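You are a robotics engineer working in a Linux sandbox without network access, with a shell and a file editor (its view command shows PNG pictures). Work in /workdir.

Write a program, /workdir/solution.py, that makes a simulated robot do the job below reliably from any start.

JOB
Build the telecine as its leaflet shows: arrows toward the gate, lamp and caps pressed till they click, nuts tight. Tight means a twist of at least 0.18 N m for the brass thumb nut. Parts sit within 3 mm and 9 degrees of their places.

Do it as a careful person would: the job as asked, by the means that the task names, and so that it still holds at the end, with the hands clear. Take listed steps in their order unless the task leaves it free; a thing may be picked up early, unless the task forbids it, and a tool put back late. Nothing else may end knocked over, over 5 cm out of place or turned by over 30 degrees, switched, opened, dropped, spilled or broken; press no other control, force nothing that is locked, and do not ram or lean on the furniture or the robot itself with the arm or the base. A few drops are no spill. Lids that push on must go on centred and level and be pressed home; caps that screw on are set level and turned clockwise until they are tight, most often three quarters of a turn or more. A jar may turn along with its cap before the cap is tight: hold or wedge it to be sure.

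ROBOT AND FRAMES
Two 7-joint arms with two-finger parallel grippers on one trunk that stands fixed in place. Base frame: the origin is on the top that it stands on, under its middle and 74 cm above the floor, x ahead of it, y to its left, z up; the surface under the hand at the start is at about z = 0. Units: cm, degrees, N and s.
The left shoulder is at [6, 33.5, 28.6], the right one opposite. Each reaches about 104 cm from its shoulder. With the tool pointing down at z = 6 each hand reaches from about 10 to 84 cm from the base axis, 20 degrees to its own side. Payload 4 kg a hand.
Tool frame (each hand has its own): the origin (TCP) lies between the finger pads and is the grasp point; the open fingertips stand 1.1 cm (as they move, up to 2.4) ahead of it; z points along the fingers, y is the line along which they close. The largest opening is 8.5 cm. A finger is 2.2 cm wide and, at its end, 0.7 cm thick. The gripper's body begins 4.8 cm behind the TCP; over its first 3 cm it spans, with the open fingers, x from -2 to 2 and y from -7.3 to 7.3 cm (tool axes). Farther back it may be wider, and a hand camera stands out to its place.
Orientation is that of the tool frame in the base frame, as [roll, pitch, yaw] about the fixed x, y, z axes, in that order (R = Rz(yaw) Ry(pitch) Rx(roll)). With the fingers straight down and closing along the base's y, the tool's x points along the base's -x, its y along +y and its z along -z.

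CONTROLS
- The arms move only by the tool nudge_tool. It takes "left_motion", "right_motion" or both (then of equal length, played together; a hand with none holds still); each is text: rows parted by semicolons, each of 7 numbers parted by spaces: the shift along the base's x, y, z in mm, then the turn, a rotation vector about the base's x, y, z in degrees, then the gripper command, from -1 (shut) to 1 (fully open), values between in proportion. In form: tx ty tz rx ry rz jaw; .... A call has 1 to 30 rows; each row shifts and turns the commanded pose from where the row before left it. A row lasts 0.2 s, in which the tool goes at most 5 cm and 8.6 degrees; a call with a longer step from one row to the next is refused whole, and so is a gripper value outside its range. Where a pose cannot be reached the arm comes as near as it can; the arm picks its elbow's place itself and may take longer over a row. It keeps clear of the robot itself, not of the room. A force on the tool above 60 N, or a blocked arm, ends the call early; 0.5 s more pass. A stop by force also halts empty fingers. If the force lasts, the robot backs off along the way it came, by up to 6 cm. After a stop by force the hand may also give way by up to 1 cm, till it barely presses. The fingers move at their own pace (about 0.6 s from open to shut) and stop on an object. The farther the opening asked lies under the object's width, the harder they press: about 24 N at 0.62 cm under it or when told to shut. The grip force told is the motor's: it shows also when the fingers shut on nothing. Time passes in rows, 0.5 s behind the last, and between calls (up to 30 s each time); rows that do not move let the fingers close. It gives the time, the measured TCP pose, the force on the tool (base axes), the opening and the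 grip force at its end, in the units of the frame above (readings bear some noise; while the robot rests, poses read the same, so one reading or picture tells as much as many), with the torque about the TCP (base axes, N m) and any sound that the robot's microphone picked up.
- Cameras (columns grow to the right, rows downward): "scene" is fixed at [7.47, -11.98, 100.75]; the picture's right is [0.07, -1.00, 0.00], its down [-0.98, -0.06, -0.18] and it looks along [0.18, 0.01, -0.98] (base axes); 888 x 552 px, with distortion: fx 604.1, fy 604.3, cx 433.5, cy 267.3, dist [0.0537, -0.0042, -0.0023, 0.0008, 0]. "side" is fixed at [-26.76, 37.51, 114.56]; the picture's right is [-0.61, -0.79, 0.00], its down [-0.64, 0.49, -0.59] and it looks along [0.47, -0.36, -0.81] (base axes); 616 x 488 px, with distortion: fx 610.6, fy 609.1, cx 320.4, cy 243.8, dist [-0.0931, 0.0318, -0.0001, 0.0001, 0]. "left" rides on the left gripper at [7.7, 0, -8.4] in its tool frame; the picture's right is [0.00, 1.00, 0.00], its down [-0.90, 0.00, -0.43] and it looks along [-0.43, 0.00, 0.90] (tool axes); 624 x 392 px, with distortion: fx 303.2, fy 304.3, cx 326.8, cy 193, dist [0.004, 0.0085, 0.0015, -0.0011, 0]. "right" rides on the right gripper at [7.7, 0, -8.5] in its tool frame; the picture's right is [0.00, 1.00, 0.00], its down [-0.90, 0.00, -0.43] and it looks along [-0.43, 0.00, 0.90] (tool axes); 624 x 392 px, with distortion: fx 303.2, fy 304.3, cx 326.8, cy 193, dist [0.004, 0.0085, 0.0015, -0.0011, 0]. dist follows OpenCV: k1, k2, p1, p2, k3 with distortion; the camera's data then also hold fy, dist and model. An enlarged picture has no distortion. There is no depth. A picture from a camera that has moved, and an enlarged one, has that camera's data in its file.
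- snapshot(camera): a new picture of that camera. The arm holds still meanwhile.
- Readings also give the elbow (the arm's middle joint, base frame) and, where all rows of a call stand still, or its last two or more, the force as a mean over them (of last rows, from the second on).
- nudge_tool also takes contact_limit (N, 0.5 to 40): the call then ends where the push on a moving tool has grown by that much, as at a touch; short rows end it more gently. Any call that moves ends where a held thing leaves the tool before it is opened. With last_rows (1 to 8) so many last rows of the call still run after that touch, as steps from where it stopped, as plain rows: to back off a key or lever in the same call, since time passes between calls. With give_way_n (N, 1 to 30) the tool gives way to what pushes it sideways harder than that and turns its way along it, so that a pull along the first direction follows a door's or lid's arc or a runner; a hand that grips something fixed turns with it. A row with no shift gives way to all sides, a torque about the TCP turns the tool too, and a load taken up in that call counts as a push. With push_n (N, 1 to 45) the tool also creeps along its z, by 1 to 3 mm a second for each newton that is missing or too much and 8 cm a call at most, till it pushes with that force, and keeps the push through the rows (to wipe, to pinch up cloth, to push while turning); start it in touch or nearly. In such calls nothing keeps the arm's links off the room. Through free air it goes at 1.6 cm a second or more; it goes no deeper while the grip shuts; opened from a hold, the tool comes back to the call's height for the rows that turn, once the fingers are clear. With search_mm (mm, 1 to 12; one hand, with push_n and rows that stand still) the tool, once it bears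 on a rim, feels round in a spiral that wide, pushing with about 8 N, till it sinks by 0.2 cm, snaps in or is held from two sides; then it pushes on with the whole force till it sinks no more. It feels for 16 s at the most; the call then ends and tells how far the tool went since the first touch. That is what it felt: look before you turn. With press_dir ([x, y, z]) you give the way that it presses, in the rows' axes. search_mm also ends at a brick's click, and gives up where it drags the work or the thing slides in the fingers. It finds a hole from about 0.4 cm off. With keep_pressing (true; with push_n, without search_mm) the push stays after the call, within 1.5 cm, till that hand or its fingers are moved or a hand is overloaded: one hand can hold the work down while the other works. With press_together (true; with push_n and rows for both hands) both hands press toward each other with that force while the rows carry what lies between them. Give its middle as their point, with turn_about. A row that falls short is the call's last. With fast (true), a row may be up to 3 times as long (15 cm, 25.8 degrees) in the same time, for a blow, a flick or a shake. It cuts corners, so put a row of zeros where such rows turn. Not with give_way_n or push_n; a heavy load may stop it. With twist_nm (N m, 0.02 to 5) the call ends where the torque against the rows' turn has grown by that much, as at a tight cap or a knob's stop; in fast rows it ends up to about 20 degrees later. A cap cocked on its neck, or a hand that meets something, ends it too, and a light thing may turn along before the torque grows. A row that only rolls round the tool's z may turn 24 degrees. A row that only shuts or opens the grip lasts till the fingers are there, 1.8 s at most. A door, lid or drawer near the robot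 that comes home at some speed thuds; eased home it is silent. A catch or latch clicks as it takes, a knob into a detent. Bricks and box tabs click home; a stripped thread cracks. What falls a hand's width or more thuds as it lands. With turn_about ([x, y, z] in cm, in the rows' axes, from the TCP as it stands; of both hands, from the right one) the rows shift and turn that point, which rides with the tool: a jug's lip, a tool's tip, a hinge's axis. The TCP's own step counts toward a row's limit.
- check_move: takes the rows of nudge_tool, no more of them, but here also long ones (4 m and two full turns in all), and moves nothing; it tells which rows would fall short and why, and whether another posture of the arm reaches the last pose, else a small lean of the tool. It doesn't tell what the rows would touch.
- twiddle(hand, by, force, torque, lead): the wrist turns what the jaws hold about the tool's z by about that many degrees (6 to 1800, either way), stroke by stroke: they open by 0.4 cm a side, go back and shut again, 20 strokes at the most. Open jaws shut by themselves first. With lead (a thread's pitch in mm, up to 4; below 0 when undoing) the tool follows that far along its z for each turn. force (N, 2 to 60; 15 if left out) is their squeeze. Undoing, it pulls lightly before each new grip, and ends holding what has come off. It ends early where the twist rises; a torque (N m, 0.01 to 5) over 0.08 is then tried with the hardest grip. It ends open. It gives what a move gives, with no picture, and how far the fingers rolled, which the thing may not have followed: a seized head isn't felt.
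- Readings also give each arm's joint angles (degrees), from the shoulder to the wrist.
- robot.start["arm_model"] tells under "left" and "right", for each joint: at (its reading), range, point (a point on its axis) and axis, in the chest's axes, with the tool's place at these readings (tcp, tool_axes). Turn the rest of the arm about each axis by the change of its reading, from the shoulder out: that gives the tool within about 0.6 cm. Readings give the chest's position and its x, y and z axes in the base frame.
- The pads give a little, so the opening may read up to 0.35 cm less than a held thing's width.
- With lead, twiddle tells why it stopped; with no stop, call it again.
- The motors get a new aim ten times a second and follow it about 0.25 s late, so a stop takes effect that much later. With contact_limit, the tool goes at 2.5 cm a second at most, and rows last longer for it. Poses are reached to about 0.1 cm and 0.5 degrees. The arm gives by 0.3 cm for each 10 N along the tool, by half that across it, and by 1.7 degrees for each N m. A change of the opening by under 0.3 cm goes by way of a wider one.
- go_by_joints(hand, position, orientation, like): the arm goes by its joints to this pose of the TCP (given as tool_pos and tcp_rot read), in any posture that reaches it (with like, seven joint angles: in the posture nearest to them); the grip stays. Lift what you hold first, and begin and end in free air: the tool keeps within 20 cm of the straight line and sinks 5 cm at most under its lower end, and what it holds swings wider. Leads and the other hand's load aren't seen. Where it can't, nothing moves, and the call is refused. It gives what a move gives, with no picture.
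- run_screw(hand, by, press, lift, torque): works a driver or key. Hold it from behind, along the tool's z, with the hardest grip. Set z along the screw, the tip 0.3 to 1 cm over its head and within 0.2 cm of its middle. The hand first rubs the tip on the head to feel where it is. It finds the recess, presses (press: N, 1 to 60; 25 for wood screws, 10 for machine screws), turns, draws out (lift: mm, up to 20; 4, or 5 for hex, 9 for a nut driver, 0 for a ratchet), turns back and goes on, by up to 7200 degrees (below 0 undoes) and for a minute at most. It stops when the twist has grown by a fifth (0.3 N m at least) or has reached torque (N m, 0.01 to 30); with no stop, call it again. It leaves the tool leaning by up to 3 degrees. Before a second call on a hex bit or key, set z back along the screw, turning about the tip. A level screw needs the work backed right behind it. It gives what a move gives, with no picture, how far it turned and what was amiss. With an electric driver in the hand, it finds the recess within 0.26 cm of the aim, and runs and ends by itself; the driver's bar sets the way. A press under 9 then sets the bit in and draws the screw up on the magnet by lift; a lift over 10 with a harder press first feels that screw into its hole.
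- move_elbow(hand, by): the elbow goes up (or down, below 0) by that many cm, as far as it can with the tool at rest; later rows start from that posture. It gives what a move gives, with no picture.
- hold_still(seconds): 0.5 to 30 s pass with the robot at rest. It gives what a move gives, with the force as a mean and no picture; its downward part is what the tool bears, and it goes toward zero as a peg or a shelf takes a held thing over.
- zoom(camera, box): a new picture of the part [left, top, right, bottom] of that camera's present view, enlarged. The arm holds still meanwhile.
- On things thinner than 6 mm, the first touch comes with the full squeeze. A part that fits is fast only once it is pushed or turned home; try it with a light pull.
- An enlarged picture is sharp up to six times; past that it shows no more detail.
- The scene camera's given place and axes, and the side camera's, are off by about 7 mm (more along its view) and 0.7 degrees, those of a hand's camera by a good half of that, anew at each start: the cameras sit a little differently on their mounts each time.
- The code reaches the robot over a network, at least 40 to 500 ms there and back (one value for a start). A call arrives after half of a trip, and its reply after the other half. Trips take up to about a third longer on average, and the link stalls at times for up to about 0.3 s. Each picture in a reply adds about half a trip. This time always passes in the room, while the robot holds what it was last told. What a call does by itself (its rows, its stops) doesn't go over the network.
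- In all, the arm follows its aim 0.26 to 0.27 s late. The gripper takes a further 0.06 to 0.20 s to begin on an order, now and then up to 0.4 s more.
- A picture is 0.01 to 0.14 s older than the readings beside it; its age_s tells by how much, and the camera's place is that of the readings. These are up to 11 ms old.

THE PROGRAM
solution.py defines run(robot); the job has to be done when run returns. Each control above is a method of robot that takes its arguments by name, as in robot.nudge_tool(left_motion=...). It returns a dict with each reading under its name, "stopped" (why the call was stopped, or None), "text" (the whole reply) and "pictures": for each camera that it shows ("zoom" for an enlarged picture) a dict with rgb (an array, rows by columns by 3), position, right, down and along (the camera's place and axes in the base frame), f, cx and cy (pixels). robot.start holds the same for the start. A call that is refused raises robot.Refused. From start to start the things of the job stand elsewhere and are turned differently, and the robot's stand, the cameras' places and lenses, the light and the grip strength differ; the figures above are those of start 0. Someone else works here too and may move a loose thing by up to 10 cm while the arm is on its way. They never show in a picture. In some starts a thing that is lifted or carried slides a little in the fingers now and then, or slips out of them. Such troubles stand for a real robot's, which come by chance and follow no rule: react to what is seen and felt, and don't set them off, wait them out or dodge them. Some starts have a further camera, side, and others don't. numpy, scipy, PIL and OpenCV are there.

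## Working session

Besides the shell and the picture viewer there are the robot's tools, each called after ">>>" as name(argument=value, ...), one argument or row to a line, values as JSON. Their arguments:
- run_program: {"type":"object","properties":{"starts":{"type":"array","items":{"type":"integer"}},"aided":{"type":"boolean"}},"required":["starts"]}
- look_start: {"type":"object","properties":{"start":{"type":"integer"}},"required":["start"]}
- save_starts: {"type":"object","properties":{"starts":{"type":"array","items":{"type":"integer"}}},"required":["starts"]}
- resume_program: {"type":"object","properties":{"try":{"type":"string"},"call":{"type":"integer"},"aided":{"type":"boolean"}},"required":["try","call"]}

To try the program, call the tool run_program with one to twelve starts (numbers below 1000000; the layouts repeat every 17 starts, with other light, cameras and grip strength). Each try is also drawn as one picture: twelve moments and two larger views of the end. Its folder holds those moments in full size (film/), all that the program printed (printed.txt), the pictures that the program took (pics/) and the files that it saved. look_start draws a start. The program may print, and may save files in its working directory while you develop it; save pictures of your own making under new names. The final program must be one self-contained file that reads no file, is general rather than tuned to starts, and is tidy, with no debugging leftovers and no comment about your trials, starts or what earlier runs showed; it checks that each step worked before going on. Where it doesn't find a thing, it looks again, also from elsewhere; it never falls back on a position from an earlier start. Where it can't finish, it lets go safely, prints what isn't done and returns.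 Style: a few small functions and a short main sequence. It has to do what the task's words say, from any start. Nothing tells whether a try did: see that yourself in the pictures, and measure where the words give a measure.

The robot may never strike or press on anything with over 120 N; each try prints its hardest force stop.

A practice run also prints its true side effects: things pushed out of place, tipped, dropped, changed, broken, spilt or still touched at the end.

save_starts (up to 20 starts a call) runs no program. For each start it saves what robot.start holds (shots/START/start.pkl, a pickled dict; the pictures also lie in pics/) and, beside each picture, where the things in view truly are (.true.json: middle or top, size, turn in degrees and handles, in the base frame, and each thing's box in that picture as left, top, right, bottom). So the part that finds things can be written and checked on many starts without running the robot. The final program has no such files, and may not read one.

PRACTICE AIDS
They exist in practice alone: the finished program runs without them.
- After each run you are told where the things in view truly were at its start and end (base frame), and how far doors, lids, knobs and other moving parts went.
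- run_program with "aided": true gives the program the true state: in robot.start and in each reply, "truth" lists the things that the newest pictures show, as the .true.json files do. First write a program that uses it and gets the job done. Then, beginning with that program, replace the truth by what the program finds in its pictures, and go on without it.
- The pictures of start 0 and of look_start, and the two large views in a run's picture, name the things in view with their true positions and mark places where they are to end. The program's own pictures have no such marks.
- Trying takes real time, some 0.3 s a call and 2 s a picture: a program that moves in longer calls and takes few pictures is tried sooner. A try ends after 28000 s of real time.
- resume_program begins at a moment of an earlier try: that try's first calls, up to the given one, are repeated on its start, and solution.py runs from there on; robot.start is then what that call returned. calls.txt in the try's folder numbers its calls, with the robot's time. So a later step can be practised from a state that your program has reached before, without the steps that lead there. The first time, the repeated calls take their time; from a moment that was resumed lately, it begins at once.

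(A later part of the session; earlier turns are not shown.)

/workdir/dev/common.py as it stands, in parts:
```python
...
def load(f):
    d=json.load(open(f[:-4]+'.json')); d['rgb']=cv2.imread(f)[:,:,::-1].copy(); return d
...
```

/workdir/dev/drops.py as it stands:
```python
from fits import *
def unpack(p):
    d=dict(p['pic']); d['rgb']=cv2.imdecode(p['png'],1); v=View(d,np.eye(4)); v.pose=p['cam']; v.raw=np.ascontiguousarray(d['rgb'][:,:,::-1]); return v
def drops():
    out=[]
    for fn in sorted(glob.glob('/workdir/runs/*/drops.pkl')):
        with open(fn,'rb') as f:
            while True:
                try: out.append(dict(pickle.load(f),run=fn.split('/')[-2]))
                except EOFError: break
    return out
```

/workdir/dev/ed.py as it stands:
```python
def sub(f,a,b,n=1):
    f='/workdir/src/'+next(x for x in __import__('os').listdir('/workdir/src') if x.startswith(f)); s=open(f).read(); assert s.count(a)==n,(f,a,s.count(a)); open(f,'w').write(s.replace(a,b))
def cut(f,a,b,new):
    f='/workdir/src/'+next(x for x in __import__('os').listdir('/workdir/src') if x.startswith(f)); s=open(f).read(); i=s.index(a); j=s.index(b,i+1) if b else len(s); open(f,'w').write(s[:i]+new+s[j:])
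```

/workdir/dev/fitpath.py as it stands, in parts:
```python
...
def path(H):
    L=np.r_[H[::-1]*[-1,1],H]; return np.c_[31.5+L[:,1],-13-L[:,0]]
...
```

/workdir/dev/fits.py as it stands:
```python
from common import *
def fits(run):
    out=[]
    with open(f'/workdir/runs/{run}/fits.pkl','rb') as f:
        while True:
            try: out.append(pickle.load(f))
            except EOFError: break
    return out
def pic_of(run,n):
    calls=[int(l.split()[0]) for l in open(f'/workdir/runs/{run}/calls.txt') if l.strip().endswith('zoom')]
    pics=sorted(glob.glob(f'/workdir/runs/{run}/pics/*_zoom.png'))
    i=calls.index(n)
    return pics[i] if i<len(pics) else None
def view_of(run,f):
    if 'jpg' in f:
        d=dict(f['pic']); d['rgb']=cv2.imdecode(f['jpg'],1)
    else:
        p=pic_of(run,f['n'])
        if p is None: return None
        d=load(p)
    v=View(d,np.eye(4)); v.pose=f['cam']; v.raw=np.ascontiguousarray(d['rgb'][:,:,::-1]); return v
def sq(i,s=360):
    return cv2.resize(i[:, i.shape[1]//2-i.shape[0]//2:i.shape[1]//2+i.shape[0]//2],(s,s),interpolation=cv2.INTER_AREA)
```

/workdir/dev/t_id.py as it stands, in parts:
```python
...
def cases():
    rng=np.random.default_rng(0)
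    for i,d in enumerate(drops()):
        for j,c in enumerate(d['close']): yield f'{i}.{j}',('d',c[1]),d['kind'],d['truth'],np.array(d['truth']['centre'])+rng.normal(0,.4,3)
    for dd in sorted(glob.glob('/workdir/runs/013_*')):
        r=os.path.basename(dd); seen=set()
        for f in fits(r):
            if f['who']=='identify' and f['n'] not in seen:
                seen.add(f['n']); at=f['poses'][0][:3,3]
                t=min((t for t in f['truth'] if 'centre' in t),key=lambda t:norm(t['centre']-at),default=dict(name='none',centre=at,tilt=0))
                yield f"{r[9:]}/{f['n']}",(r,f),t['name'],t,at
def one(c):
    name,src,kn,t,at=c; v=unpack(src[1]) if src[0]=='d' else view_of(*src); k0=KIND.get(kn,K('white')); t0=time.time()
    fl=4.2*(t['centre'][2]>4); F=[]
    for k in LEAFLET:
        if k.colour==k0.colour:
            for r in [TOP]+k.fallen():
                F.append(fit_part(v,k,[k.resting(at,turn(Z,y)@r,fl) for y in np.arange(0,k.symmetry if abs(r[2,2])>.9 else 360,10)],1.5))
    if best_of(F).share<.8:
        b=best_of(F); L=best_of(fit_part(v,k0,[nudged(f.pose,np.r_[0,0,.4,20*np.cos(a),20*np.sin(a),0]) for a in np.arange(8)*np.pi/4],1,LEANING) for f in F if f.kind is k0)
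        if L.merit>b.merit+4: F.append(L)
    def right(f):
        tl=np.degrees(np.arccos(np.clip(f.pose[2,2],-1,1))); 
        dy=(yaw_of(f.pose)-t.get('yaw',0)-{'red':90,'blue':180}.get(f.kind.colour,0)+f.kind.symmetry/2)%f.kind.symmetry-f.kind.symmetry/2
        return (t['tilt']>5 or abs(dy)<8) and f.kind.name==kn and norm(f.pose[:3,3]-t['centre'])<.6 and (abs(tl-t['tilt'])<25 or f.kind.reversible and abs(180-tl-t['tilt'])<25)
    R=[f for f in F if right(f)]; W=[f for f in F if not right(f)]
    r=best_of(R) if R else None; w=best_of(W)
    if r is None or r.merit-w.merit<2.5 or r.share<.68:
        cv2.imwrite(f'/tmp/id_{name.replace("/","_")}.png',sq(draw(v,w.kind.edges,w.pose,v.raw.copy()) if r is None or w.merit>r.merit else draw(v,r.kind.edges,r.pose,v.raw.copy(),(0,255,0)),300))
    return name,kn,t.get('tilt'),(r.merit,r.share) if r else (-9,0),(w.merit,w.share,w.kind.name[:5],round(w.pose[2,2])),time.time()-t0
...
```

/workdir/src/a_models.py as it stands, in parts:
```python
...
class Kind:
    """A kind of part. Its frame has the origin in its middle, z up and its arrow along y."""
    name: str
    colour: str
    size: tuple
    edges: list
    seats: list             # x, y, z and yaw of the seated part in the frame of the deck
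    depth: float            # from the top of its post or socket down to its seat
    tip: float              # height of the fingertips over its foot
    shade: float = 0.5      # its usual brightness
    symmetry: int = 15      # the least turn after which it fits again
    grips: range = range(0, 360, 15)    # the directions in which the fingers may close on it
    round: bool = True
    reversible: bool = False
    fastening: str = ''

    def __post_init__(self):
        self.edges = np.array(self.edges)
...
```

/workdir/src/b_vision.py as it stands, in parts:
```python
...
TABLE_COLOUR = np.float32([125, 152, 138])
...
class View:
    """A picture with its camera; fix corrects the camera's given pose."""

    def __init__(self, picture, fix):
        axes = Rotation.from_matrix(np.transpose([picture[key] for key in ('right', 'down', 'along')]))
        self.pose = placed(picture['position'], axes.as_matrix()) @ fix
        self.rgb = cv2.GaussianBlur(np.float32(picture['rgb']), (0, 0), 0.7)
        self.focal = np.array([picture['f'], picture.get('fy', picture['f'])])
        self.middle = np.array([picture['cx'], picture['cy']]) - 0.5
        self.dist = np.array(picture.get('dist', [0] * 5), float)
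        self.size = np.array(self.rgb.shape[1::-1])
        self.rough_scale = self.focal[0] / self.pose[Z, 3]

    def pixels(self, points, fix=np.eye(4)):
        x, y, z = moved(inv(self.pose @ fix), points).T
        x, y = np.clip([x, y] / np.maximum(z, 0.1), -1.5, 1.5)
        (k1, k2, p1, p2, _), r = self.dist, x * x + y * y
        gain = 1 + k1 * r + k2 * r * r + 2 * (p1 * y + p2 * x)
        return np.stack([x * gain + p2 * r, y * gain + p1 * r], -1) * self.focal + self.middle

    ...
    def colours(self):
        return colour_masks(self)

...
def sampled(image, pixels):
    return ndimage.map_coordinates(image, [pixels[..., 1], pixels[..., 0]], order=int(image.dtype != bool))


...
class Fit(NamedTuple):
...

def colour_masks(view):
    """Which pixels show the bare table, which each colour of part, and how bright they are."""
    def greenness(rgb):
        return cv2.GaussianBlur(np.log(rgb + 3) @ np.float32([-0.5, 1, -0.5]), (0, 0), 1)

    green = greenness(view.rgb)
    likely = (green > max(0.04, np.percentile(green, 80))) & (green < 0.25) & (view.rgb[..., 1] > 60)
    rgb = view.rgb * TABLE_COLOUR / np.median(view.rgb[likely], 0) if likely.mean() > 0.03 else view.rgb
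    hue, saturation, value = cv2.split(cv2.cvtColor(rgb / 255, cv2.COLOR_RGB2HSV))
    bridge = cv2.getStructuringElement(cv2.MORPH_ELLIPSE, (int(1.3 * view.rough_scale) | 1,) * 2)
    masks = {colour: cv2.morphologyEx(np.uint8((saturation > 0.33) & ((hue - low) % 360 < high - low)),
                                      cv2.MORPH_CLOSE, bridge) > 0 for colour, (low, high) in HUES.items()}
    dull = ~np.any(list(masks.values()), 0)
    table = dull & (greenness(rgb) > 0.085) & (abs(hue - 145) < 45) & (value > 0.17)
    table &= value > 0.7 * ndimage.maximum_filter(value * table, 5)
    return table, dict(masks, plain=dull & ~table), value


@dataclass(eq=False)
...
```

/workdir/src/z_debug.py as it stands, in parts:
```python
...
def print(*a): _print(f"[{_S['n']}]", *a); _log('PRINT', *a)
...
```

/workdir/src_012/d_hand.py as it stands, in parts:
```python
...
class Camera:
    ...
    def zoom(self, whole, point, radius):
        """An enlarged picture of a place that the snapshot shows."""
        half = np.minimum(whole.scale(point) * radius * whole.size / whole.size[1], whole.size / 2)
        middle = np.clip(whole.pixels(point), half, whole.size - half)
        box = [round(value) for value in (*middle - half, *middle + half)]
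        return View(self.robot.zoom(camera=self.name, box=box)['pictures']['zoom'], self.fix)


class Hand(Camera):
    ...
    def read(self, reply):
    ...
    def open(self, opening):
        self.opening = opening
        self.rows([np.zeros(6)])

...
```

```bash
cd /workdir/dev && python3 - <<'E'
from t_id import *
for name,src,kn,t,at in cases():
    if name in ('5.0','46.0','46.1','54.0','10/333','15/386','15.0','42.0','42.1','44.0','2.0','12.0','6.0'):
        v=unpack(src[1]) if src[0]=='d' else view_of(*src); k=KIND[kn]; p=v.pixels(t['centre']+.8*k.edges[:,:3]); tb,m,val=v.colours
        print(name,kn[:6],{c:round(float(sampled(x,p).mean()),2) for c,x in m.items() if sampled(x,p).mean()>.05},np.percentile(sampled(val,p),[30,70]),round(tb.mean(),2))
E
```

```text
2.0 red fi {'red': 0.98} [0.61 0.83] 0.05
5.0 orange {'brass': 0.24, 'blue': 0.22, 'plain': 0.49} [0.58 0.63] 0.01
6.0 black  {'brass': 0.42, 'plain': 0.58} [0.21 0.61] 0.15
12.0 black  {'plain': 1.0} [0.25 0.31] 0.36
15.0 brass  {'orange': 0.11, 'brass': 1.0} [0.68 0.79] 0.54
42.0 brass  {'brass': 1.0} [0.54 0.73] 0.06
42.1 brass  {'brass': 1.0} [0.8  0.99] 0.08
44.0 green  {'green': 0.77} [0.45 0.51] 0.21
46.0 orange {'blue': 1.0} [0.6  1.02] 0.0
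46.1 orange {'blue': 1.0} [0.58 0.65] 0.0
54.0 orange {'blue': 1.0} [0.58 0.84] 0.03
10/333 orange {'green': 0.19, 'blue': 0.34, 'plain': 0.48} [0.58 0.69] 0.86
15/386 orange {'orange': 0.06, 'brass': 1.0} [0.77 0.79] 0.84
```

```bash
cd /workdir/dev && python3 - <<'E'
from ed import *
cut('b','def colour_masks','    hue, saturation','''def greenness(rgb):
    return cv2.GaussianBlur(np.log(rgb + 3) @ np.float32([-0.5, 1, -0.5]), (0, 0), 1)


def colour_gain(rgb):
    """The factors that give the table its usual colour."""
    green, warmth = greenness(rgb), np.log(rgb + 3) @ np.float32([1, 0, -1])
    likely = (green < 0.25) & (abs(warmth) < 0.5) & (rgb[..., 1] > 60)
    likely &= green > max(0.04, np.percentile(green * likely, 80))
    return TABLE_COLOUR / np.median(rgb[likely], 0) if likely.mean() > 0.03 else 1


def colour_masks(view):
    """Which pixels show the bare table, which each colour of part, and how bright they are."""
    rgb = view.rgb * view.gain
''')
sub('b','''fix corrects the camera's given pose."""

    def __init__(self, picture, fix):''','''fix corrects the camera's given pose, and gain its colours."""

    def __init__(self, picture, fix, gain=None):''')
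sub('b',"        self.focal = np.array([picture['f']","        self.gain = colour_gain(self.rgb) if gain is None else gain\n        self.focal = np.array([picture['f']")
sub('d',"['zoom'], self.fix)","['zoom'], self.fix, whole.gain)")
sub('a','shade: float = 0.5 ','shade: float = 0.6 ')
E
python3 - <<'E'
s=open('t_id.py').read()
s=s.replace("('d',c[1])","('d',c)").replace("v=unpack(src[1]) if src[0]=='d' else view_of(*src);","v=getv(src);")
s=s.replace("def one(c):","""def getv(src):
    if src[0]!='d': return view_of(*src)
    v=unpack(src[1][1]); v.gain=unpack(src[1][0]).gain; return v
def one(c):""")
open('t_id.py','w').write(s)
s=open('fits.py').read()
s=s.replace("    v=View(d,np.eye(4));","    al=sorted(glob.glob(f'/workdir/runs/{run}/pics/*.png'),key=lambda x:int(os.path.basename(x).split('_')[0])); w=[x for x in al[:al.index(p)] if 'zoom' not in x][-1]\n    v=View(d,np.eye(4),View(load(w),np.eye(4)).gain);").replace("_zoom.png'))","_zoom.png'),key=lambda x:int(os.path.basename(x).split('_')[0]))")
open('fits.py','w').write(s)
E
rm -f /tmp/id_*; export OMP_NUM_THREADS=1 OPENBLAS_NUM_THREADS=1; python3 t_id.py | grep -v "white tra"; cat t_things.py t_deck.py | head -60
```

```text
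2.0 red film  45 right -9.0 0.00 wrong 0.3 0.57 red f 1
4.0 blue lamp 90 right 11.4 0.94 wrong 9.9 0.88 blue  -1
38.1 red film  180 right -9.0 0.00 wrong -4.6 0.41 red f 0
38.2 red film  180 right -9.0 0.00 wrong 2.5 0.66 red f -1
41.0 steel spr 90 right -7.2 0.44 wrong -1.9 0.58 black 0
42.1 brass thu 20 right -9.0 0.00 wrong 9.1 0.85 brass 1
51.0 red film  90 right -9.0 0.00 wrong -2.2 0.50 red f 0
51.1 red film  90 right -9.0 0.00 wrong 15.1 0.80 red f 0
14/250 red film  0 right 11.3 0.96 wrong 11.3 0.96 red f -1
15/270 red film  0 right 11.4 0.96 wrong 11.4 0.96 red f -1
2/211 red film  0 right 17.6 0.97 wrong 16.0 0.94 red f -1
3/107 steel spr 91 right -9.0 0.00 wrong -11.0 0.33 white 1
5/238 red film  0 right 17.5 0.97 wrong 15.9 0.94 red f -1
7/313 trackball 0 right -9.0 0.00 wrong -inf 0.00 steel 1
steel spr 47 [15.13  0.9  -6.6   0.37  0.65]
brass thu 39 [13.35  0.96 -2.26  0.56  0.3 ]
red film  26 [24.33  0.98  9.87  0.74  0.57]
green len 23 [22.7   0.97 10.82  0.93  0.68]
blue lamp 33 [25.71  0.92  8.43  0.77  0.92]
orange cl 36 [ 33.27   0.99 -11.42   0.37   0.33]
black rol 44 [7.08 0.91 1.43 0.67 0.6 ]
white gui 35 [12.68  0.91 -6.34  0.33  0.63]
exec(open('/workdir/dev/common.py').read())
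import collections
ST=collections.defaultdict(list); ims=[]
for n in sorted(int(x) for x in os.listdir('shots')):
    pic=load(f'shots/{n}/pics/000_scene.png'); v=View(pic,np.eye(4)); T=truth(n%17)+truth(n); b=[t for t in T if t['name']=='telecine base'][-1]
    T=list({(t['name'],round(t['centre'][0]/2),round(t['centre'][1]/2)):t for t in T}.values())
    d,s=spot_decks(v)[0]
    tb=Table(); tb.deck=shift(*b['centre'][:2])@turn(Z,b['yaw'])
    fix=inv(v.pose)@shift(*(tb.deck-d)[:3,3])@v.pose
    fix=fix@fit_deck([View(pic,fix)],tb.deck,freedom=FIXED,camera_freedom=(.7,)*6)[1]
    v=View(pic,fix); t0=time.time(); tb.take_in(v); dt=time.time()-t0
    miss=[];used=set();err=[]
    for t in T:
        c=[x for x in tb.things if norm(x.at[:2]-t['centre'][:2])<2 and (t['name'] not in KIND or x.colour==KIND[t['name']].colour)]
        if c: used.add(c[0]); ST[t['name']].append([c[0].width,c[0].length,c[0].shade,c[0].bare,norm(c[0].at[:2]-t['centre'][:2])])
        elif t['name'] in KIND: miss.append((t['name'],t['centre'][:2]))
    print(n,round(dt,1),len(tb.things),'MISS',miss,'EXTRA',[(x.colour,*np.r_[x.at[:2],x.width,x.length,x.shade,x.bare].round(1).tolist()) for x in tb.things if x not in used and x.length<5.5])
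    if n in(2,9,12,13,14,20):
        table,masks,_=colour_masks(v); im=np.ascontiguousarray(v.rgb[:,:,::-1]).astype(np.uint8); im[table]=im[table]*[.5,1.2,.5]; im[tb.deck_mask(v)]//=2
        for x in tb.things: cv2.circle(im,tuple(int(a) for a in v.pixels(x.at)),18,(255,0,255),1)
        ims.append(im)
cv2.imwrite('view/a.png',mont(ims,3,.7))
for k,v in ST.items(): print(k,len(v),*np.percentile(v,[0,10,50,90,100],axis=0).T)
exec(open('/workdir/dev/common.py').read())
for n in sorted(int(x) for x in os.listdir('shots')):
    v=View(load(f'shots/{n}/pics/000_scene.png'),np.eye(4)); b=[t for t in truth(n) if t['name']=='telecine base'][0]
    D=shift(*b['centre'][:2])@turn(Z,b['yaw']); t0=time.time(); S=spot_decks(v); d,_,s=fit_deck([v],S[0],camera_freedom=(0,0,1,0,0,0)); c=change_between(S[0],d)
    print(n,near(D,S[0],3,3),'%.2f %.1f %.1f'%(s,norm(c[:2]),c[5]),end=' | ')
```

```bash
cd /workdir && ls && wc -l src/*.py && cat build.sh && cat src/a_models.py
```

```text
build.sh
dev
pics
runs
shots
solution.py
src
src_012
start0
view
  199 src/a_models.py
  256 src/b_vision.py
  109 src/c_room.py
  169 src/d_hand.py
  191 src/e_plan.py
  350 src/f_work.py
   53 src/z_debug.py
 1327 total
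#!/bin/sh
cd /workdir
if [ "$1" = final ]; then cat src/[a-y]_*.py > solution.py; else cat src/[a-z]_*.py > solution.py; fi
python3 -c "import solution" && wc -l solution.py
"""Builds the telecine: finds its base and parts in pictures and seats the parts in the leaflet's order.

Lengths are in cm and angles in degrees; a pose is a 4 x 4 matrix in the robot's base frame.
"""
import re
from dataclasses import dataclass, replace
from functools import cache, cached_property
from itertools import islice, product
from operator import itemgetter
from typing import NamedTuple

import cv2
import numpy as np
from numpy.linalg import inv, norm
from scipy import ndimage
from scipy.optimize import least_squares
from scipy.spatial.distance import cdist
from scipy.spatial.transform import Rotation


class Setback(Exception):
    """A step did not work out."""


# ---------------------------------------------------------------- poses

X, Y, Z = range(3)
UP = np.eye(3)[Z]


def unit(vectors):
    return vectors / (norm(vectors, axis=-1, keepdims=True) + 1e-9)


def shift(x=0.0, y=0.0, z=0.0):
    pose = np.eye(4)
    pose[:3, 3] = x, y, z
    return pose


def turn(axis, degrees):
    return nudged(np.eye(4), np.eye(6)[3 + axis] * degrees)


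def placed(position, rotation):
    pose = shift(*position)
    pose[:3, :3] = rotation[:3, :3]
    return pose


def nudged(pose, change):
    """The pose shifted by change[:3] and turned about its origin by the rotation vector change[3:]."""
    return placed(pose[:3, 3] + change[:3], cv2.Rodrigues(np.radians(change[3:]))[0] @ pose[:3, :3])


def change_between(start, end):
    """What nudged() needs to make the one pose into the other."""
    rotation = Rotation.from_matrix(end[:3, :3] @ start[:3, :3].T)
    return np.r_[end[:3, 3] - start[:3, 3], rotation.as_rotvec(degrees=True)]


def near(one, other, cm, degrees):
    change = change_between(one, other)
    return norm(change[:3]) < cm and norm(change[3:]) < degrees


def moved(pose, points):
    return np.asarray(points) @ pose[:3, :3].T + pose[:3, 3]


# ---------------------------------------------------------------- the telecine

def ring(radius):
    angles = np.radians(np.arange(0, 360, 10))
    return radius * np.c_[np.cos(angles), np.sin(angles)]


def rectangle(length, width):
    return np.array([(1, -1), (1, 1), (-1, 1), (-1, -1)]) * [length / 2, width / 2]


def edge(start, end, one_face, other_face, spacing=0.2, sharp=True):
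    """Samples of a straight edge: rows of point, direction, the normals of its two faces, sharpness."""
    span = end - start
    count = max(1, round(norm(span) / spacing))
    return [np.r_[start + span * (i + 0.5) / count, unit(span), one_face, other_face, sharp]
            for i in range(count)]


def body(*levels):
    """The edges of an upright body, given as cross-sections with their heights from the bottom up."""
    rims = [np.c_[corners, np.full(len(corners), z)] for corners, z in levels]
    outward = unit(np.cross(np.roll(rims[0], -1, 0) - rims[0], UP))
    rows = []
    for rim, facing in zip(rims, [-1] + [0] * (len(rims) - 2) + [1]):
        for a, b, side in zip(rim, np.roll(rim, -1, 0), outward):
            rows += edge(a, b, facing * UP if facing else side, side)
    for low, high in zip(rims[::2], rims[1::2]):
        for a, b, side, before in zip(low, high, outward, np.roll(outward, 1, 0)):
            rows += edge(a, b, before, side, sharp=len(low) == 4)
    return rows


def turned(*profile):
    """The edges of a round body, given as the radii and heights at both ends of each stretch of its wall."""
    return body(*((ring(radius), z) for radius, z in profile))


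def block(length, width, bottom, top):
    """The edges of a block, which look a little smaller for being rounded."""
    face = rectangle(length - 0.07, width - 0.07)
    return body((face, bottom + 0.03), (face, top - 0.03))


def mark(shapes, distance, *sides, spacing=0.07):
    """The edges of shapes on those sides of a part, at that distance from its middle."""
    rows = []
    for corners, side in product(shapes, sides):
        points = moved(side, np.c_[corners, np.full(len(corners), distance)])
        for a, b in zip(points, np.roll(points, -1, 0)):
            rows += edge(a, b, side[:3, Z], side[:3, Z], spacing)
    return rows


@dataclass(eq=False)
class Kind:
    """A kind of part. Its frame has the origin in its middle, z up and its arrow along y."""
    name: str
    colour: str
    size: tuple
    edges: list
    seats: list             # x, y, z and yaw of the seated part in the frame of the deck
    depth: float            # from the top of its post or socket down to its seat
    tip: float              # height of the fingertips over its foot
    shade: float = 0.6      # its usual brightness
    symmetry: int = 15      # the least turn after which it fits again
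    grips: range = range(0, 360, 15)    # the directions in which the fingers may close on it
    round: bool = True
    reversible: bool = False
    fastening: str = ''

    def __post_init__(self):
        self.edges = np.array(self.edges)

    def extent(self, direction):
        """Its size along a direction of its own frame."""
        across = norm(direction[:2]) * self.size[X] if self.round else abs(direction[:2]) @ self.size[:2]
        return across + abs(direction[Z]) * self.size[Z]

    def resting(self, place, rotation, floor=0.0):
        """Its pose when it rests at that place, turned that way."""
        return placed((*place[:2], floor + self.extent(rotation[Z, :3]) / 2), rotation)

    def fallen(self):
        """The ways it can lie other than upright."""
        sides = self.grips[:1 if self.round else self.symmetry // 90]
        return [turn(X, 90) @ turn(Z, -side) for side in sides] + [BOTTOM] * (not self.reversible)


TOP, BOTTOM = np.eye(4), turn(X, 180)
RIGHT, FRONT, LEFT = (turn(Z, yaw) @ turn(X, 90) for yaw in (90, 180, 270))
ARROW = mark([[(0, 1.07), (-0.69, -0.4), (0.69, -0.4)]], 1.6, TOP)
FINS = mark([rectangle(3.33, 2.35), rectangle(2.32, 2.35), rectangle(1.96, 2.35)], 1.6, TOP, spacing=0.2)
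RAILS = [rectangle(3.2, 0.2) + (0, 0.29), rectangle(1.1, 0.8) - (0, 0.5), rectangle(3.2, 0.2) - (0, 1.3)]
SQUARE = dict(grips=range(0, 360, 90), round=False)
LEAFLET = [
    Kind('steel sprocket', 'plain', (3.0, 3.0, 2.4),
         turned((1.5, -1.2), (1.5, -0.57), (1.5, 0.57), (1.5, 1.2)) + mark([rectangle(0.88, 0.88)], 1.2, TOP, BOTTOM),
         [(-6.3, -1.8, 5.7, 0), (6.3, -1.8, 5.7, 0)], depth=3.6, tip=0.4, shade=0.7, symmetry=90,
         grips=range(15, 360, 30), reversible=True),
    Kind('brass thumb nut', 'brass', (2.5, 2.5, 1.4),
         turned((1.24, -0.3), (1.19, 0.67)) + mark([ring(0.34)], 0.7, TOP, BOTTOM) + mark([ring(0.8)], 0.7, BOTTOM),
         [(-6.3, -1.8, 7.6, 0), (6.3, -1.8, 7.6, 0)], depth=1.2, tip=0.35, fastening='screw'),
    Kind('red film gate', 'red', (1.4, 4.6, 4.0), block(1.35, 4.6, -2, 2) + mark(RAILS, 0.67, RIGHT, LEFT, spacing=0.2),
         [(0, 0, 6.2, 90)], depth=1.6, tip=1.9, symmetry=180, **SQUARE),
    Kind('green lens block', 'green', (2.6, 2.6, 3.2),
         block(2.6, 2.6, -1.6, 1.6) + ARROW + mark([ring(0.88) + (0, 0.2)], 1.3, FRONT),
         [(0, -4.4, 5.8, 0)], depth=0.8, tip=1.2, symmetry=360, **SQUARE),
    Kind('blue lamp block', 'blue', (3.4, 2.4, 3.2),
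         block(3.4, 2.4, -1.6, 1) + ARROW + FINS + mark([rectangle(2.22, 1.32)], 1.2, FRONT),
         [(0, 4.4, 5.8, 180)], depth=0.8, tip=1.2, symmetry=360, fastening='click', **SQUARE),
    Kind('orange cleaning roller', 'orange', (3.8, 3.8, 2.4),
         turned((1.85, -1.15), (1.85, 1.15)) + mark([ring(0.9), ring(0.44)], 1.2, TOP, BOTTOM),
         [(-9.7, 4.2, 5.7, 0), (9.7, 4.2, 5.7, 0)], depth=3.25, tip=0.5, reversible=True),
    Kind('black roller cap', 'plain', (1.7, 1.7, 1.6), turned((0.85, -0.8), (0.82, 0.74)) + mark([ring(0.29)], 0.8, BOTTOM),
         [(-9.7, 4.2, 7.8, 0), (9.7, 4.2, 7.8, 0)], depth=0.75, tip=0.4, shade=0.23, fastening='click'),
    Kind('white guide roller', 'plain', (2.4, 2.4, 2.4),
         turned((1.2, -1.2), (1.2, -0.8), (1.2, 0.8), (1.2, 1.2)) + mark([ring(0.34)], 1.2, TOP, BOTTOM),
         [(-11.2, -5.4, 5.7, 0), (11.2, -5.4, 5.7, 0)], depth=2.8, tip=0.25, shade=0.95, reversible=True),
]

DECK = (27.0, 16.5, 4.2)
HALF_PATH = np.array([(6.3, 0), (7.6, -0.6), (9.5, -5.8), (11, -6.8), (12.4, -6), (12.2, -4), (8, 2.8),
                      (7.7, 5), (9, 6.4), (13.1, 6.6)])
PATH_CORNERS = np.c_[np.r_[HALF_PATH[::-1] * [-1, 1], HALF_PATH], np.full(20, DECK[Z])]
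FILM_PATH = np.concatenate([edge(a, b, UP, UP)[1:-1] for a, b in zip(PATH_CORNERS, PATH_CORNERS[1:])])
ORANGE_DISC = (9.7, 4.2)    # printed on the deck on both sides of its middle
```

```bash
cd /workdir && cat src/b_vision.py
```

```text
# ---------------------------------------------------------------- pictures

TABLE_COLOUR = np.float32([125, 152, 138])
HUES = {'red': (-20, 13), 'orange': (15, 36), 'brass': (36, 70), 'green': (105, 165), 'blue': (190, 250)}
STANDING = (1, 1, 0, 0, 0, 10)      # how freely a fit may shift and turn a thing that rests on something level
LEANING = (1, 1, 0.3, 10, 10, 10)
SLIDING = (0.003, 0.003, 0.5, 0, 0, 0)
FIXED = (0, 0, 0, 0, 0, 0)


class View:
    """A picture with its camera; fix corrects the camera's given pose, and gain its colours."""

    def __init__(self, picture, fix, gain=None):
        axes = Rotation.from_matrix(np.transpose([picture[key] for key in ('right', 'down', 'along')]))
        self.pose = placed(picture['position'], axes.as_matrix()) @ fix
        self.rgb = cv2.GaussianBlur(np.float32(picture['rgb']), (0, 0), 0.7)
        self.gain = colour_gain(self.rgb) if gain is None else gain
        self.focal = np.array([picture['f'], picture.get('fy', picture['f'])])
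        self.middle = np.array([picture['cx'], picture['cy']]) - 0.5
        self.dist = np.array(picture.get('dist', [0] * 5), float)
        self.size = np.array(self.rgb.shape[1::-1])
        self.rough_scale = self.focal[0] / self.pose[Z, 3]

    def pixels(self, points, fix=np.eye(4)):
        x, y, z = moved(inv(self.pose @ fix), points).T
        x, y = np.clip([x, y] / np.maximum(z, 0.1), -1.5, 1.5)
        (k1, k2, p1, p2, _), r = self.dist, x * x + y * y
        gain = 1 + k1 * r + k2 * r * r + 2 * (p1 * y + p2 * x)
        return np.stack([x * gain + p2 * r, y * gain + p1 * r], -1) * self.focal + self.middle

    def point(self, pixel, height):
        """The point at that height which the pixel shows."""
        flat = cv2.undistortPoints(np.reshape((pixel - self.middle) / self.focal, (1, 1, 2)), np.eye(3), self.dist)
        ray = self.pose[:3, :3] @ np.r_[flat.ravel(), 1]
        return self.pose[:3, 3] + ray * (height - self.pose[Z, 3]) / min(ray[Z], -0.01)

    def scale(self, points):
        """Pixels per cm at the points."""
        return self.focal[0] / np.maximum(moved(inv(self.pose), points)[..., Z], 1)

    def shows(self, pixels):
        return np.all((pixels >= 0) & (pixels <= self.size - 1), -1)

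    def outline(self, edges, pose, fix=np.eye(4)):
        """The edge samples that face the camera: their points, and their pixels, normals and weights in the picture."""
        sight = unit(moved(inv(pose), self.pose[:3, 3]) - edges[:, :3])
        one, other = (np.sum(sight * edges[:, i:i + 3], 1) for i in (6, 9))
        facing = np.where(edges[:, 12], np.maximum(one, other) / 0.35, one * other < 0).clip(0, 1)
        pixels = self.pixels(moved(pose, edges[:, :3]), fix)
        shown = (facing > 0.2) & self.shows(pixels)
        edges, pixels = edges[shown], pixels[shown]
        along = self.pixels(moved(pose, edges[:, :3] + 0.2 * edges[:, 3:6]), fix) - pixels
        return edges[:, :3], pixels, unit(along)[:, ::-1] * [1, -1], norm(along, axis=1) * facing[shown]

    @cached_property
    def colours(self):
        return colour_masks(self)

    @cached_property
    def field(self):
        return edge_field(self.rgb)


def sampled(image, pixels):
    return ndimage.map_coordinates(image, [pixels[..., 1], pixels[..., 0]], order=int(image.dtype != bool))


def edge_field(rgb):
    """Squared colour gradients as complex numbers, whose angle is twice that of the edge's normal."""
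    shades = np.log(cv2.GaussianBlur(rgb, (0, 0), 0.9) + 25)
    return np.sum((np.gradient(shades, axis=1) + 1j * np.gradient(shades, axis=0)) ** 2, -1)


def edge_response(view, strips, normals):
    """How strongly the colour changes along each strip, and not beside it; an edge gives more than one."""
    field = sampled(view.field, strips) * (normals @ [1, -1j])[:, None] ** 2
    return np.sqrt((field.real - 0.6 * abs(field)).clip(0)) / 0.02


def line_response(view, strips, _):
    shades = ndimage.gaussian_filter1d(np.log(sampled(view.rgb.mean(-1), strips) + 1), 3)
    before, after = np.roll(shades, 22, 1), np.roll(shades, -22, 1)
    return ((before + after) / 2 - shades) * (np.minimum(before, after) - shades > abs(before - after)) / 0.07


def traced(view, edges, pose, fix, reach, response):
    """Looks across each edge sample for its mark in the picture; gives points, found pixels and normals per cm."""
    points, pixels, normals, _ = view.outline(edges, pose, fix)
    scale = view.scale(moved(pose, points))[:, None]
    steps = np.arange(-reach - 0.25, reach + 0.25, 0.01)
    strips = pixels[:, None] + (normals * scale)[:, None] * steps[:, None]
    strength = response(view, strips, normals)
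    peaks = (strength > 1) & (strength == ndimage.maximum_filter1d(strength, 5)) & (abs(steps) <= reach)
    merit = peaks * strength.clip(0) ** 0.25 * (1 - 0.5 * abs(steps) / reach)
    rows = np.flatnonzero(merit.any(1))
    best = merit[rows].argmax(1)
    a, b, c = (strength[rows, best + i] for i in (-1, 0, 1))
    offsets = steps[best] + 0.005 * (c - a) / (2 * b - a - c + 1e-9)
    return points[rows], pixels[rows] + (normals * scale)[rows] * offsets[:, None], (normals / scale)[rows]


def fitted(views, edges, pose, reaches, response, freedom=STANDING, camera_freedom=FIXED):
    """Fits an outline to pictures of one camera; gives its pose, the camera's fix and the samples that agree."""
    spread = np.r_[freedom, camera_freedom]
    basis = np.diag(spread)[:, spread > 0]

    def state(values):
        change = basis @ values
        return nudged(pose, change[:6]), nudged(np.eye(4), change[6:])

    def misses(values):
        thing, fix = state(values)
        return np.concatenate([np.sum((view.pixels(moved(thing, points), fix) - pixels) * normals, 1)
                               for view, (points, pixels, normals) in zip(views, marks)])

    def residuals(values):
        miss = misses(values)
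        return np.r_[miss / np.hypot(1, 3 * miss / reach) / 0.04, values]

    values = np.zeros(basis.shape[1])
    for reach in reaches:
        marks = [traced(view, edges, *state(values), reach, response) for view in views]
        values = least_squares(residuals, values, method='lm', ftol=1e-4).x
    return *state(values), np.sum(abs(misses(values)) < 0.05)


def fit_deck(views, deck, reach=1.0, **freedoms):
    """Fits the film path printed on the deck; gives the deck's pose, the camera's fix and the share of it found."""
    deck, fix, count = fitted(views, FILM_PATH, deck, np.geomspace(reach, 0.12, 6), line_response, **freedoms)
    return deck, fix, count / len(FILM_PATH) / len(views)


def matches(view, kind, poses, reach):
    """Slides each pose level by up to reach to where its outline suits the picture; gives the best ones first."""
    shrink = 14 / view.scale(poses[0][:3, 3])
    field = edge_field(cv2.resize(view.rgb, None, fx=shrink, fy=shrink, interpolation=cv2.INTER_AREA))
    half = int(14 * reach)
    field = np.pad(field / (abs(field) + 0.05 ** 2), (half, half + 1)).astype(np.complex64)
    windows = np.lib.stride_tricks.sliding_window_view(field, (2 * half + 1,) * 2)
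    found = []
    for pose in poses:
        _, pixels, normals, weights = view.outline(kind.edges, pose)
        columns, rows = ((pixels + 0.5) * shrink).astype(int).T
        scores = np.tensordot(np.complex64(weights * (normals @ [1, -1j]) ** 2), windows[rows, columns], 1).real
        offset = np.subtract(np.unravel_index(scores.argmax(), scores.shape)[::-1], half) / shrink
        middle = view.point(view.pixels(pose[:3, 3]) + offset, pose[Z, 3])
        found.append((scores.max() - 0.3 * weights.sum(), placed(middle, pose)))
    return [pose for _, pose in sorted(found, key=lambda match: -match[0])]


class Fit(NamedTuple):
    merit: float    # the length of outline that the picture shows, less the length that it lacks
    share: float    # the share of the outline that it shows
    pose: np.ndarray
    kind: Kind


def judged(view, kind, pose):
    """How well the outline and the colour of a part at that pose suit the picture."""
    _, pixels, normals, weights = view.outline(kind.edges, pose)
    scale, inside = view.scale(pose[:3, 3]), view.pixels(moved(pose, 0.8 * kind.edges[:, :3]))
    _, masks, value = view.colours
    if np.mean(sampled(masks[kind.colour], inside) & (sampled(value, inside) < 2.2 * kind.shade)) < 0.4:
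        return Fit(-np.inf, 0, pose, kind)
    strips = pixels[:, None] + normals[:, None] * scale * np.linspace(-0.05, 0.05, 5)[:, None]
    strength = edge_response(view, strips, normals).max(1)
    return Fit(weights @ np.log(strength.clip(0.4, 3) / 1.3) / scale,
               weights @ (strength > 1) / (weights.sum() + 0.5 * scale), pose, kind)


def best_of(options):
    return max(options, key=itemgetter(0))


def fit_part(view, kind, poses, reach, freedom=STANDING):
    """The best fit of a part near those poses."""
    return best_of(judged(view, kind, fitted([view], kind.edges, guess, (0.2, 0.12, 0.08), edge_response, freedom)[0])
                   for guess in matches(view, kind, poses, reach)[:4])


def greenness(rgb):
    return cv2.GaussianBlur(np.log(rgb + 3) @ np.float32([-0.5, 1, -0.5]), (0, 0), 1)


def colour_gain(rgb):
    """The factors that give the table its usual colour."""
    green, warmth = greenness(rgb), np.log(rgb + 3) @ np.float32([1, 0, -1])
    likely = (green < 0.25) & (abs(warmth) < 0.5) & (rgb[..., 1] > 60)
    likely &= green > max(0.04, np.percentile(green * likely, 80))
    return TABLE_COLOUR / np.median(rgb[likely], 0) if likely.mean() > 0.03 else 1


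def colour_masks(view):
    """Which pixels show the bare table, which each colour of part, and how bright they are."""
    rgb = view.rgb * view.gain
    hue, saturation, value = cv2.split(cv2.cvtColor(rgb / 255, cv2.COLOR_RGB2HSV))
    bridge = cv2.getStructuringElement(cv2.MORPH_ELLIPSE, (int(1.3 * view.rough_scale) | 1,) * 2)
    masks = {colour: cv2.morphologyEx(np.uint8((saturation > 0.33) & ((hue - low) % 360 < high - low)),
                                      cv2.MORPH_CLOSE, bridge) > 0 for colour, (low, high) in HUES.items()}
    dull = ~np.any(list(masks.values()), 0)
    table = dull & (greenness(rgb) > 0.085) & (abs(hue - 145) < 45) & (value > 0.17)
    table &= value > 0.7 * ndimage.maximum_filter(value * table, 5)
    return table, dict(masks, plain=dull & ~table), value


@dataclass(eq=False)
class Thing:
    """Something that a picture shows; it has a kind once a close look has told what it is."""
    colour: str
    pose: np.ndarray
    width: float
    length: float
    shade: float = 0.5
    bare: float = 1.0       # the share of bare table around it
    kind: Kind = None

    @property
    def at(self):
        return self.pose[:3, 3]


def patches(view, colour, mask, table, value, height):
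    """The patches of a mask as things at that height."""
    labels, _ = ndimage.label(ndimage.binary_opening(mask, np.ones((3, 3))))
    for label, box in enumerate(ndimage.find_objects(labels), 1):
        pixels = np.argwhere(labels[box] == label)[:, ::-1] + (box[1].start, box[0].start)
        middle, sides, _ = cv2.minAreaRect(pixels)
        point = view.point(np.array(middle), height)
        scale = view.scale(point)
        width, length = (np.sort(sides) + 1) / scale
        if scale > 3 and width > 1 and length < 9 and view.shows(pixels - 1).all() and view.shows(pixels + 1).all():
            box = tuple(slice(max(0, part.start - int(scale) - 2), part.stop + int(scale) + 2) for part in box)
            gap = ndimage.distance_transform_edt(labels[box] != label) / scale
            yield Thing(colour, shift(*point), width, length, np.percentile(value[box][gap == 0], 70),
                        table[box][abs(gap - 0.8) < 0.25].mean())


def spot_decks(view):
    """The likeliest poses of the deck that would explain a pair of orange discs."""
    table, _, value = view.colours
    warmth = cv2.GaussianBlur(np.log(view.rgb + 8) @ np.float32([1, 0, -1]), (0, 0), 0.25 * view.rough_scale)
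    warm = ndimage.white_tophat(warmth, int(4.5 * view.rough_scale)) > 0.2
    discs = [disc.at[:2] for disc in patches(view, 'orange', warm, table, value, DECK[Z])
             if disc.bare < 0.4 and disc.length < 5.5]

    def bare(deck, grown):
        corners = rectangle(DECK[X] + grown, DECK[Y] + grown)
        rim = np.array(mark([corners], DECK[Z] / 2, TOP, spacing=1))[:, :3]
        return sampled(table, view.pixels(moved(deck, rim))).mean()

    decks = [shift(*(a + b) / 2) @ turn(Z, np.degrees(np.arctan2(*(b - a)[::-1]))) @ shift(y=-ORANGE_DISC[Y])
             for a, b in product(discs, discs) if abs(norm(b - a) - 2 * ORANGE_DISC[X]) < 1.5]
    return sorted(decks, key=lambda deck: bare(deck, -4) - bare(deck, 5))[:3]
```

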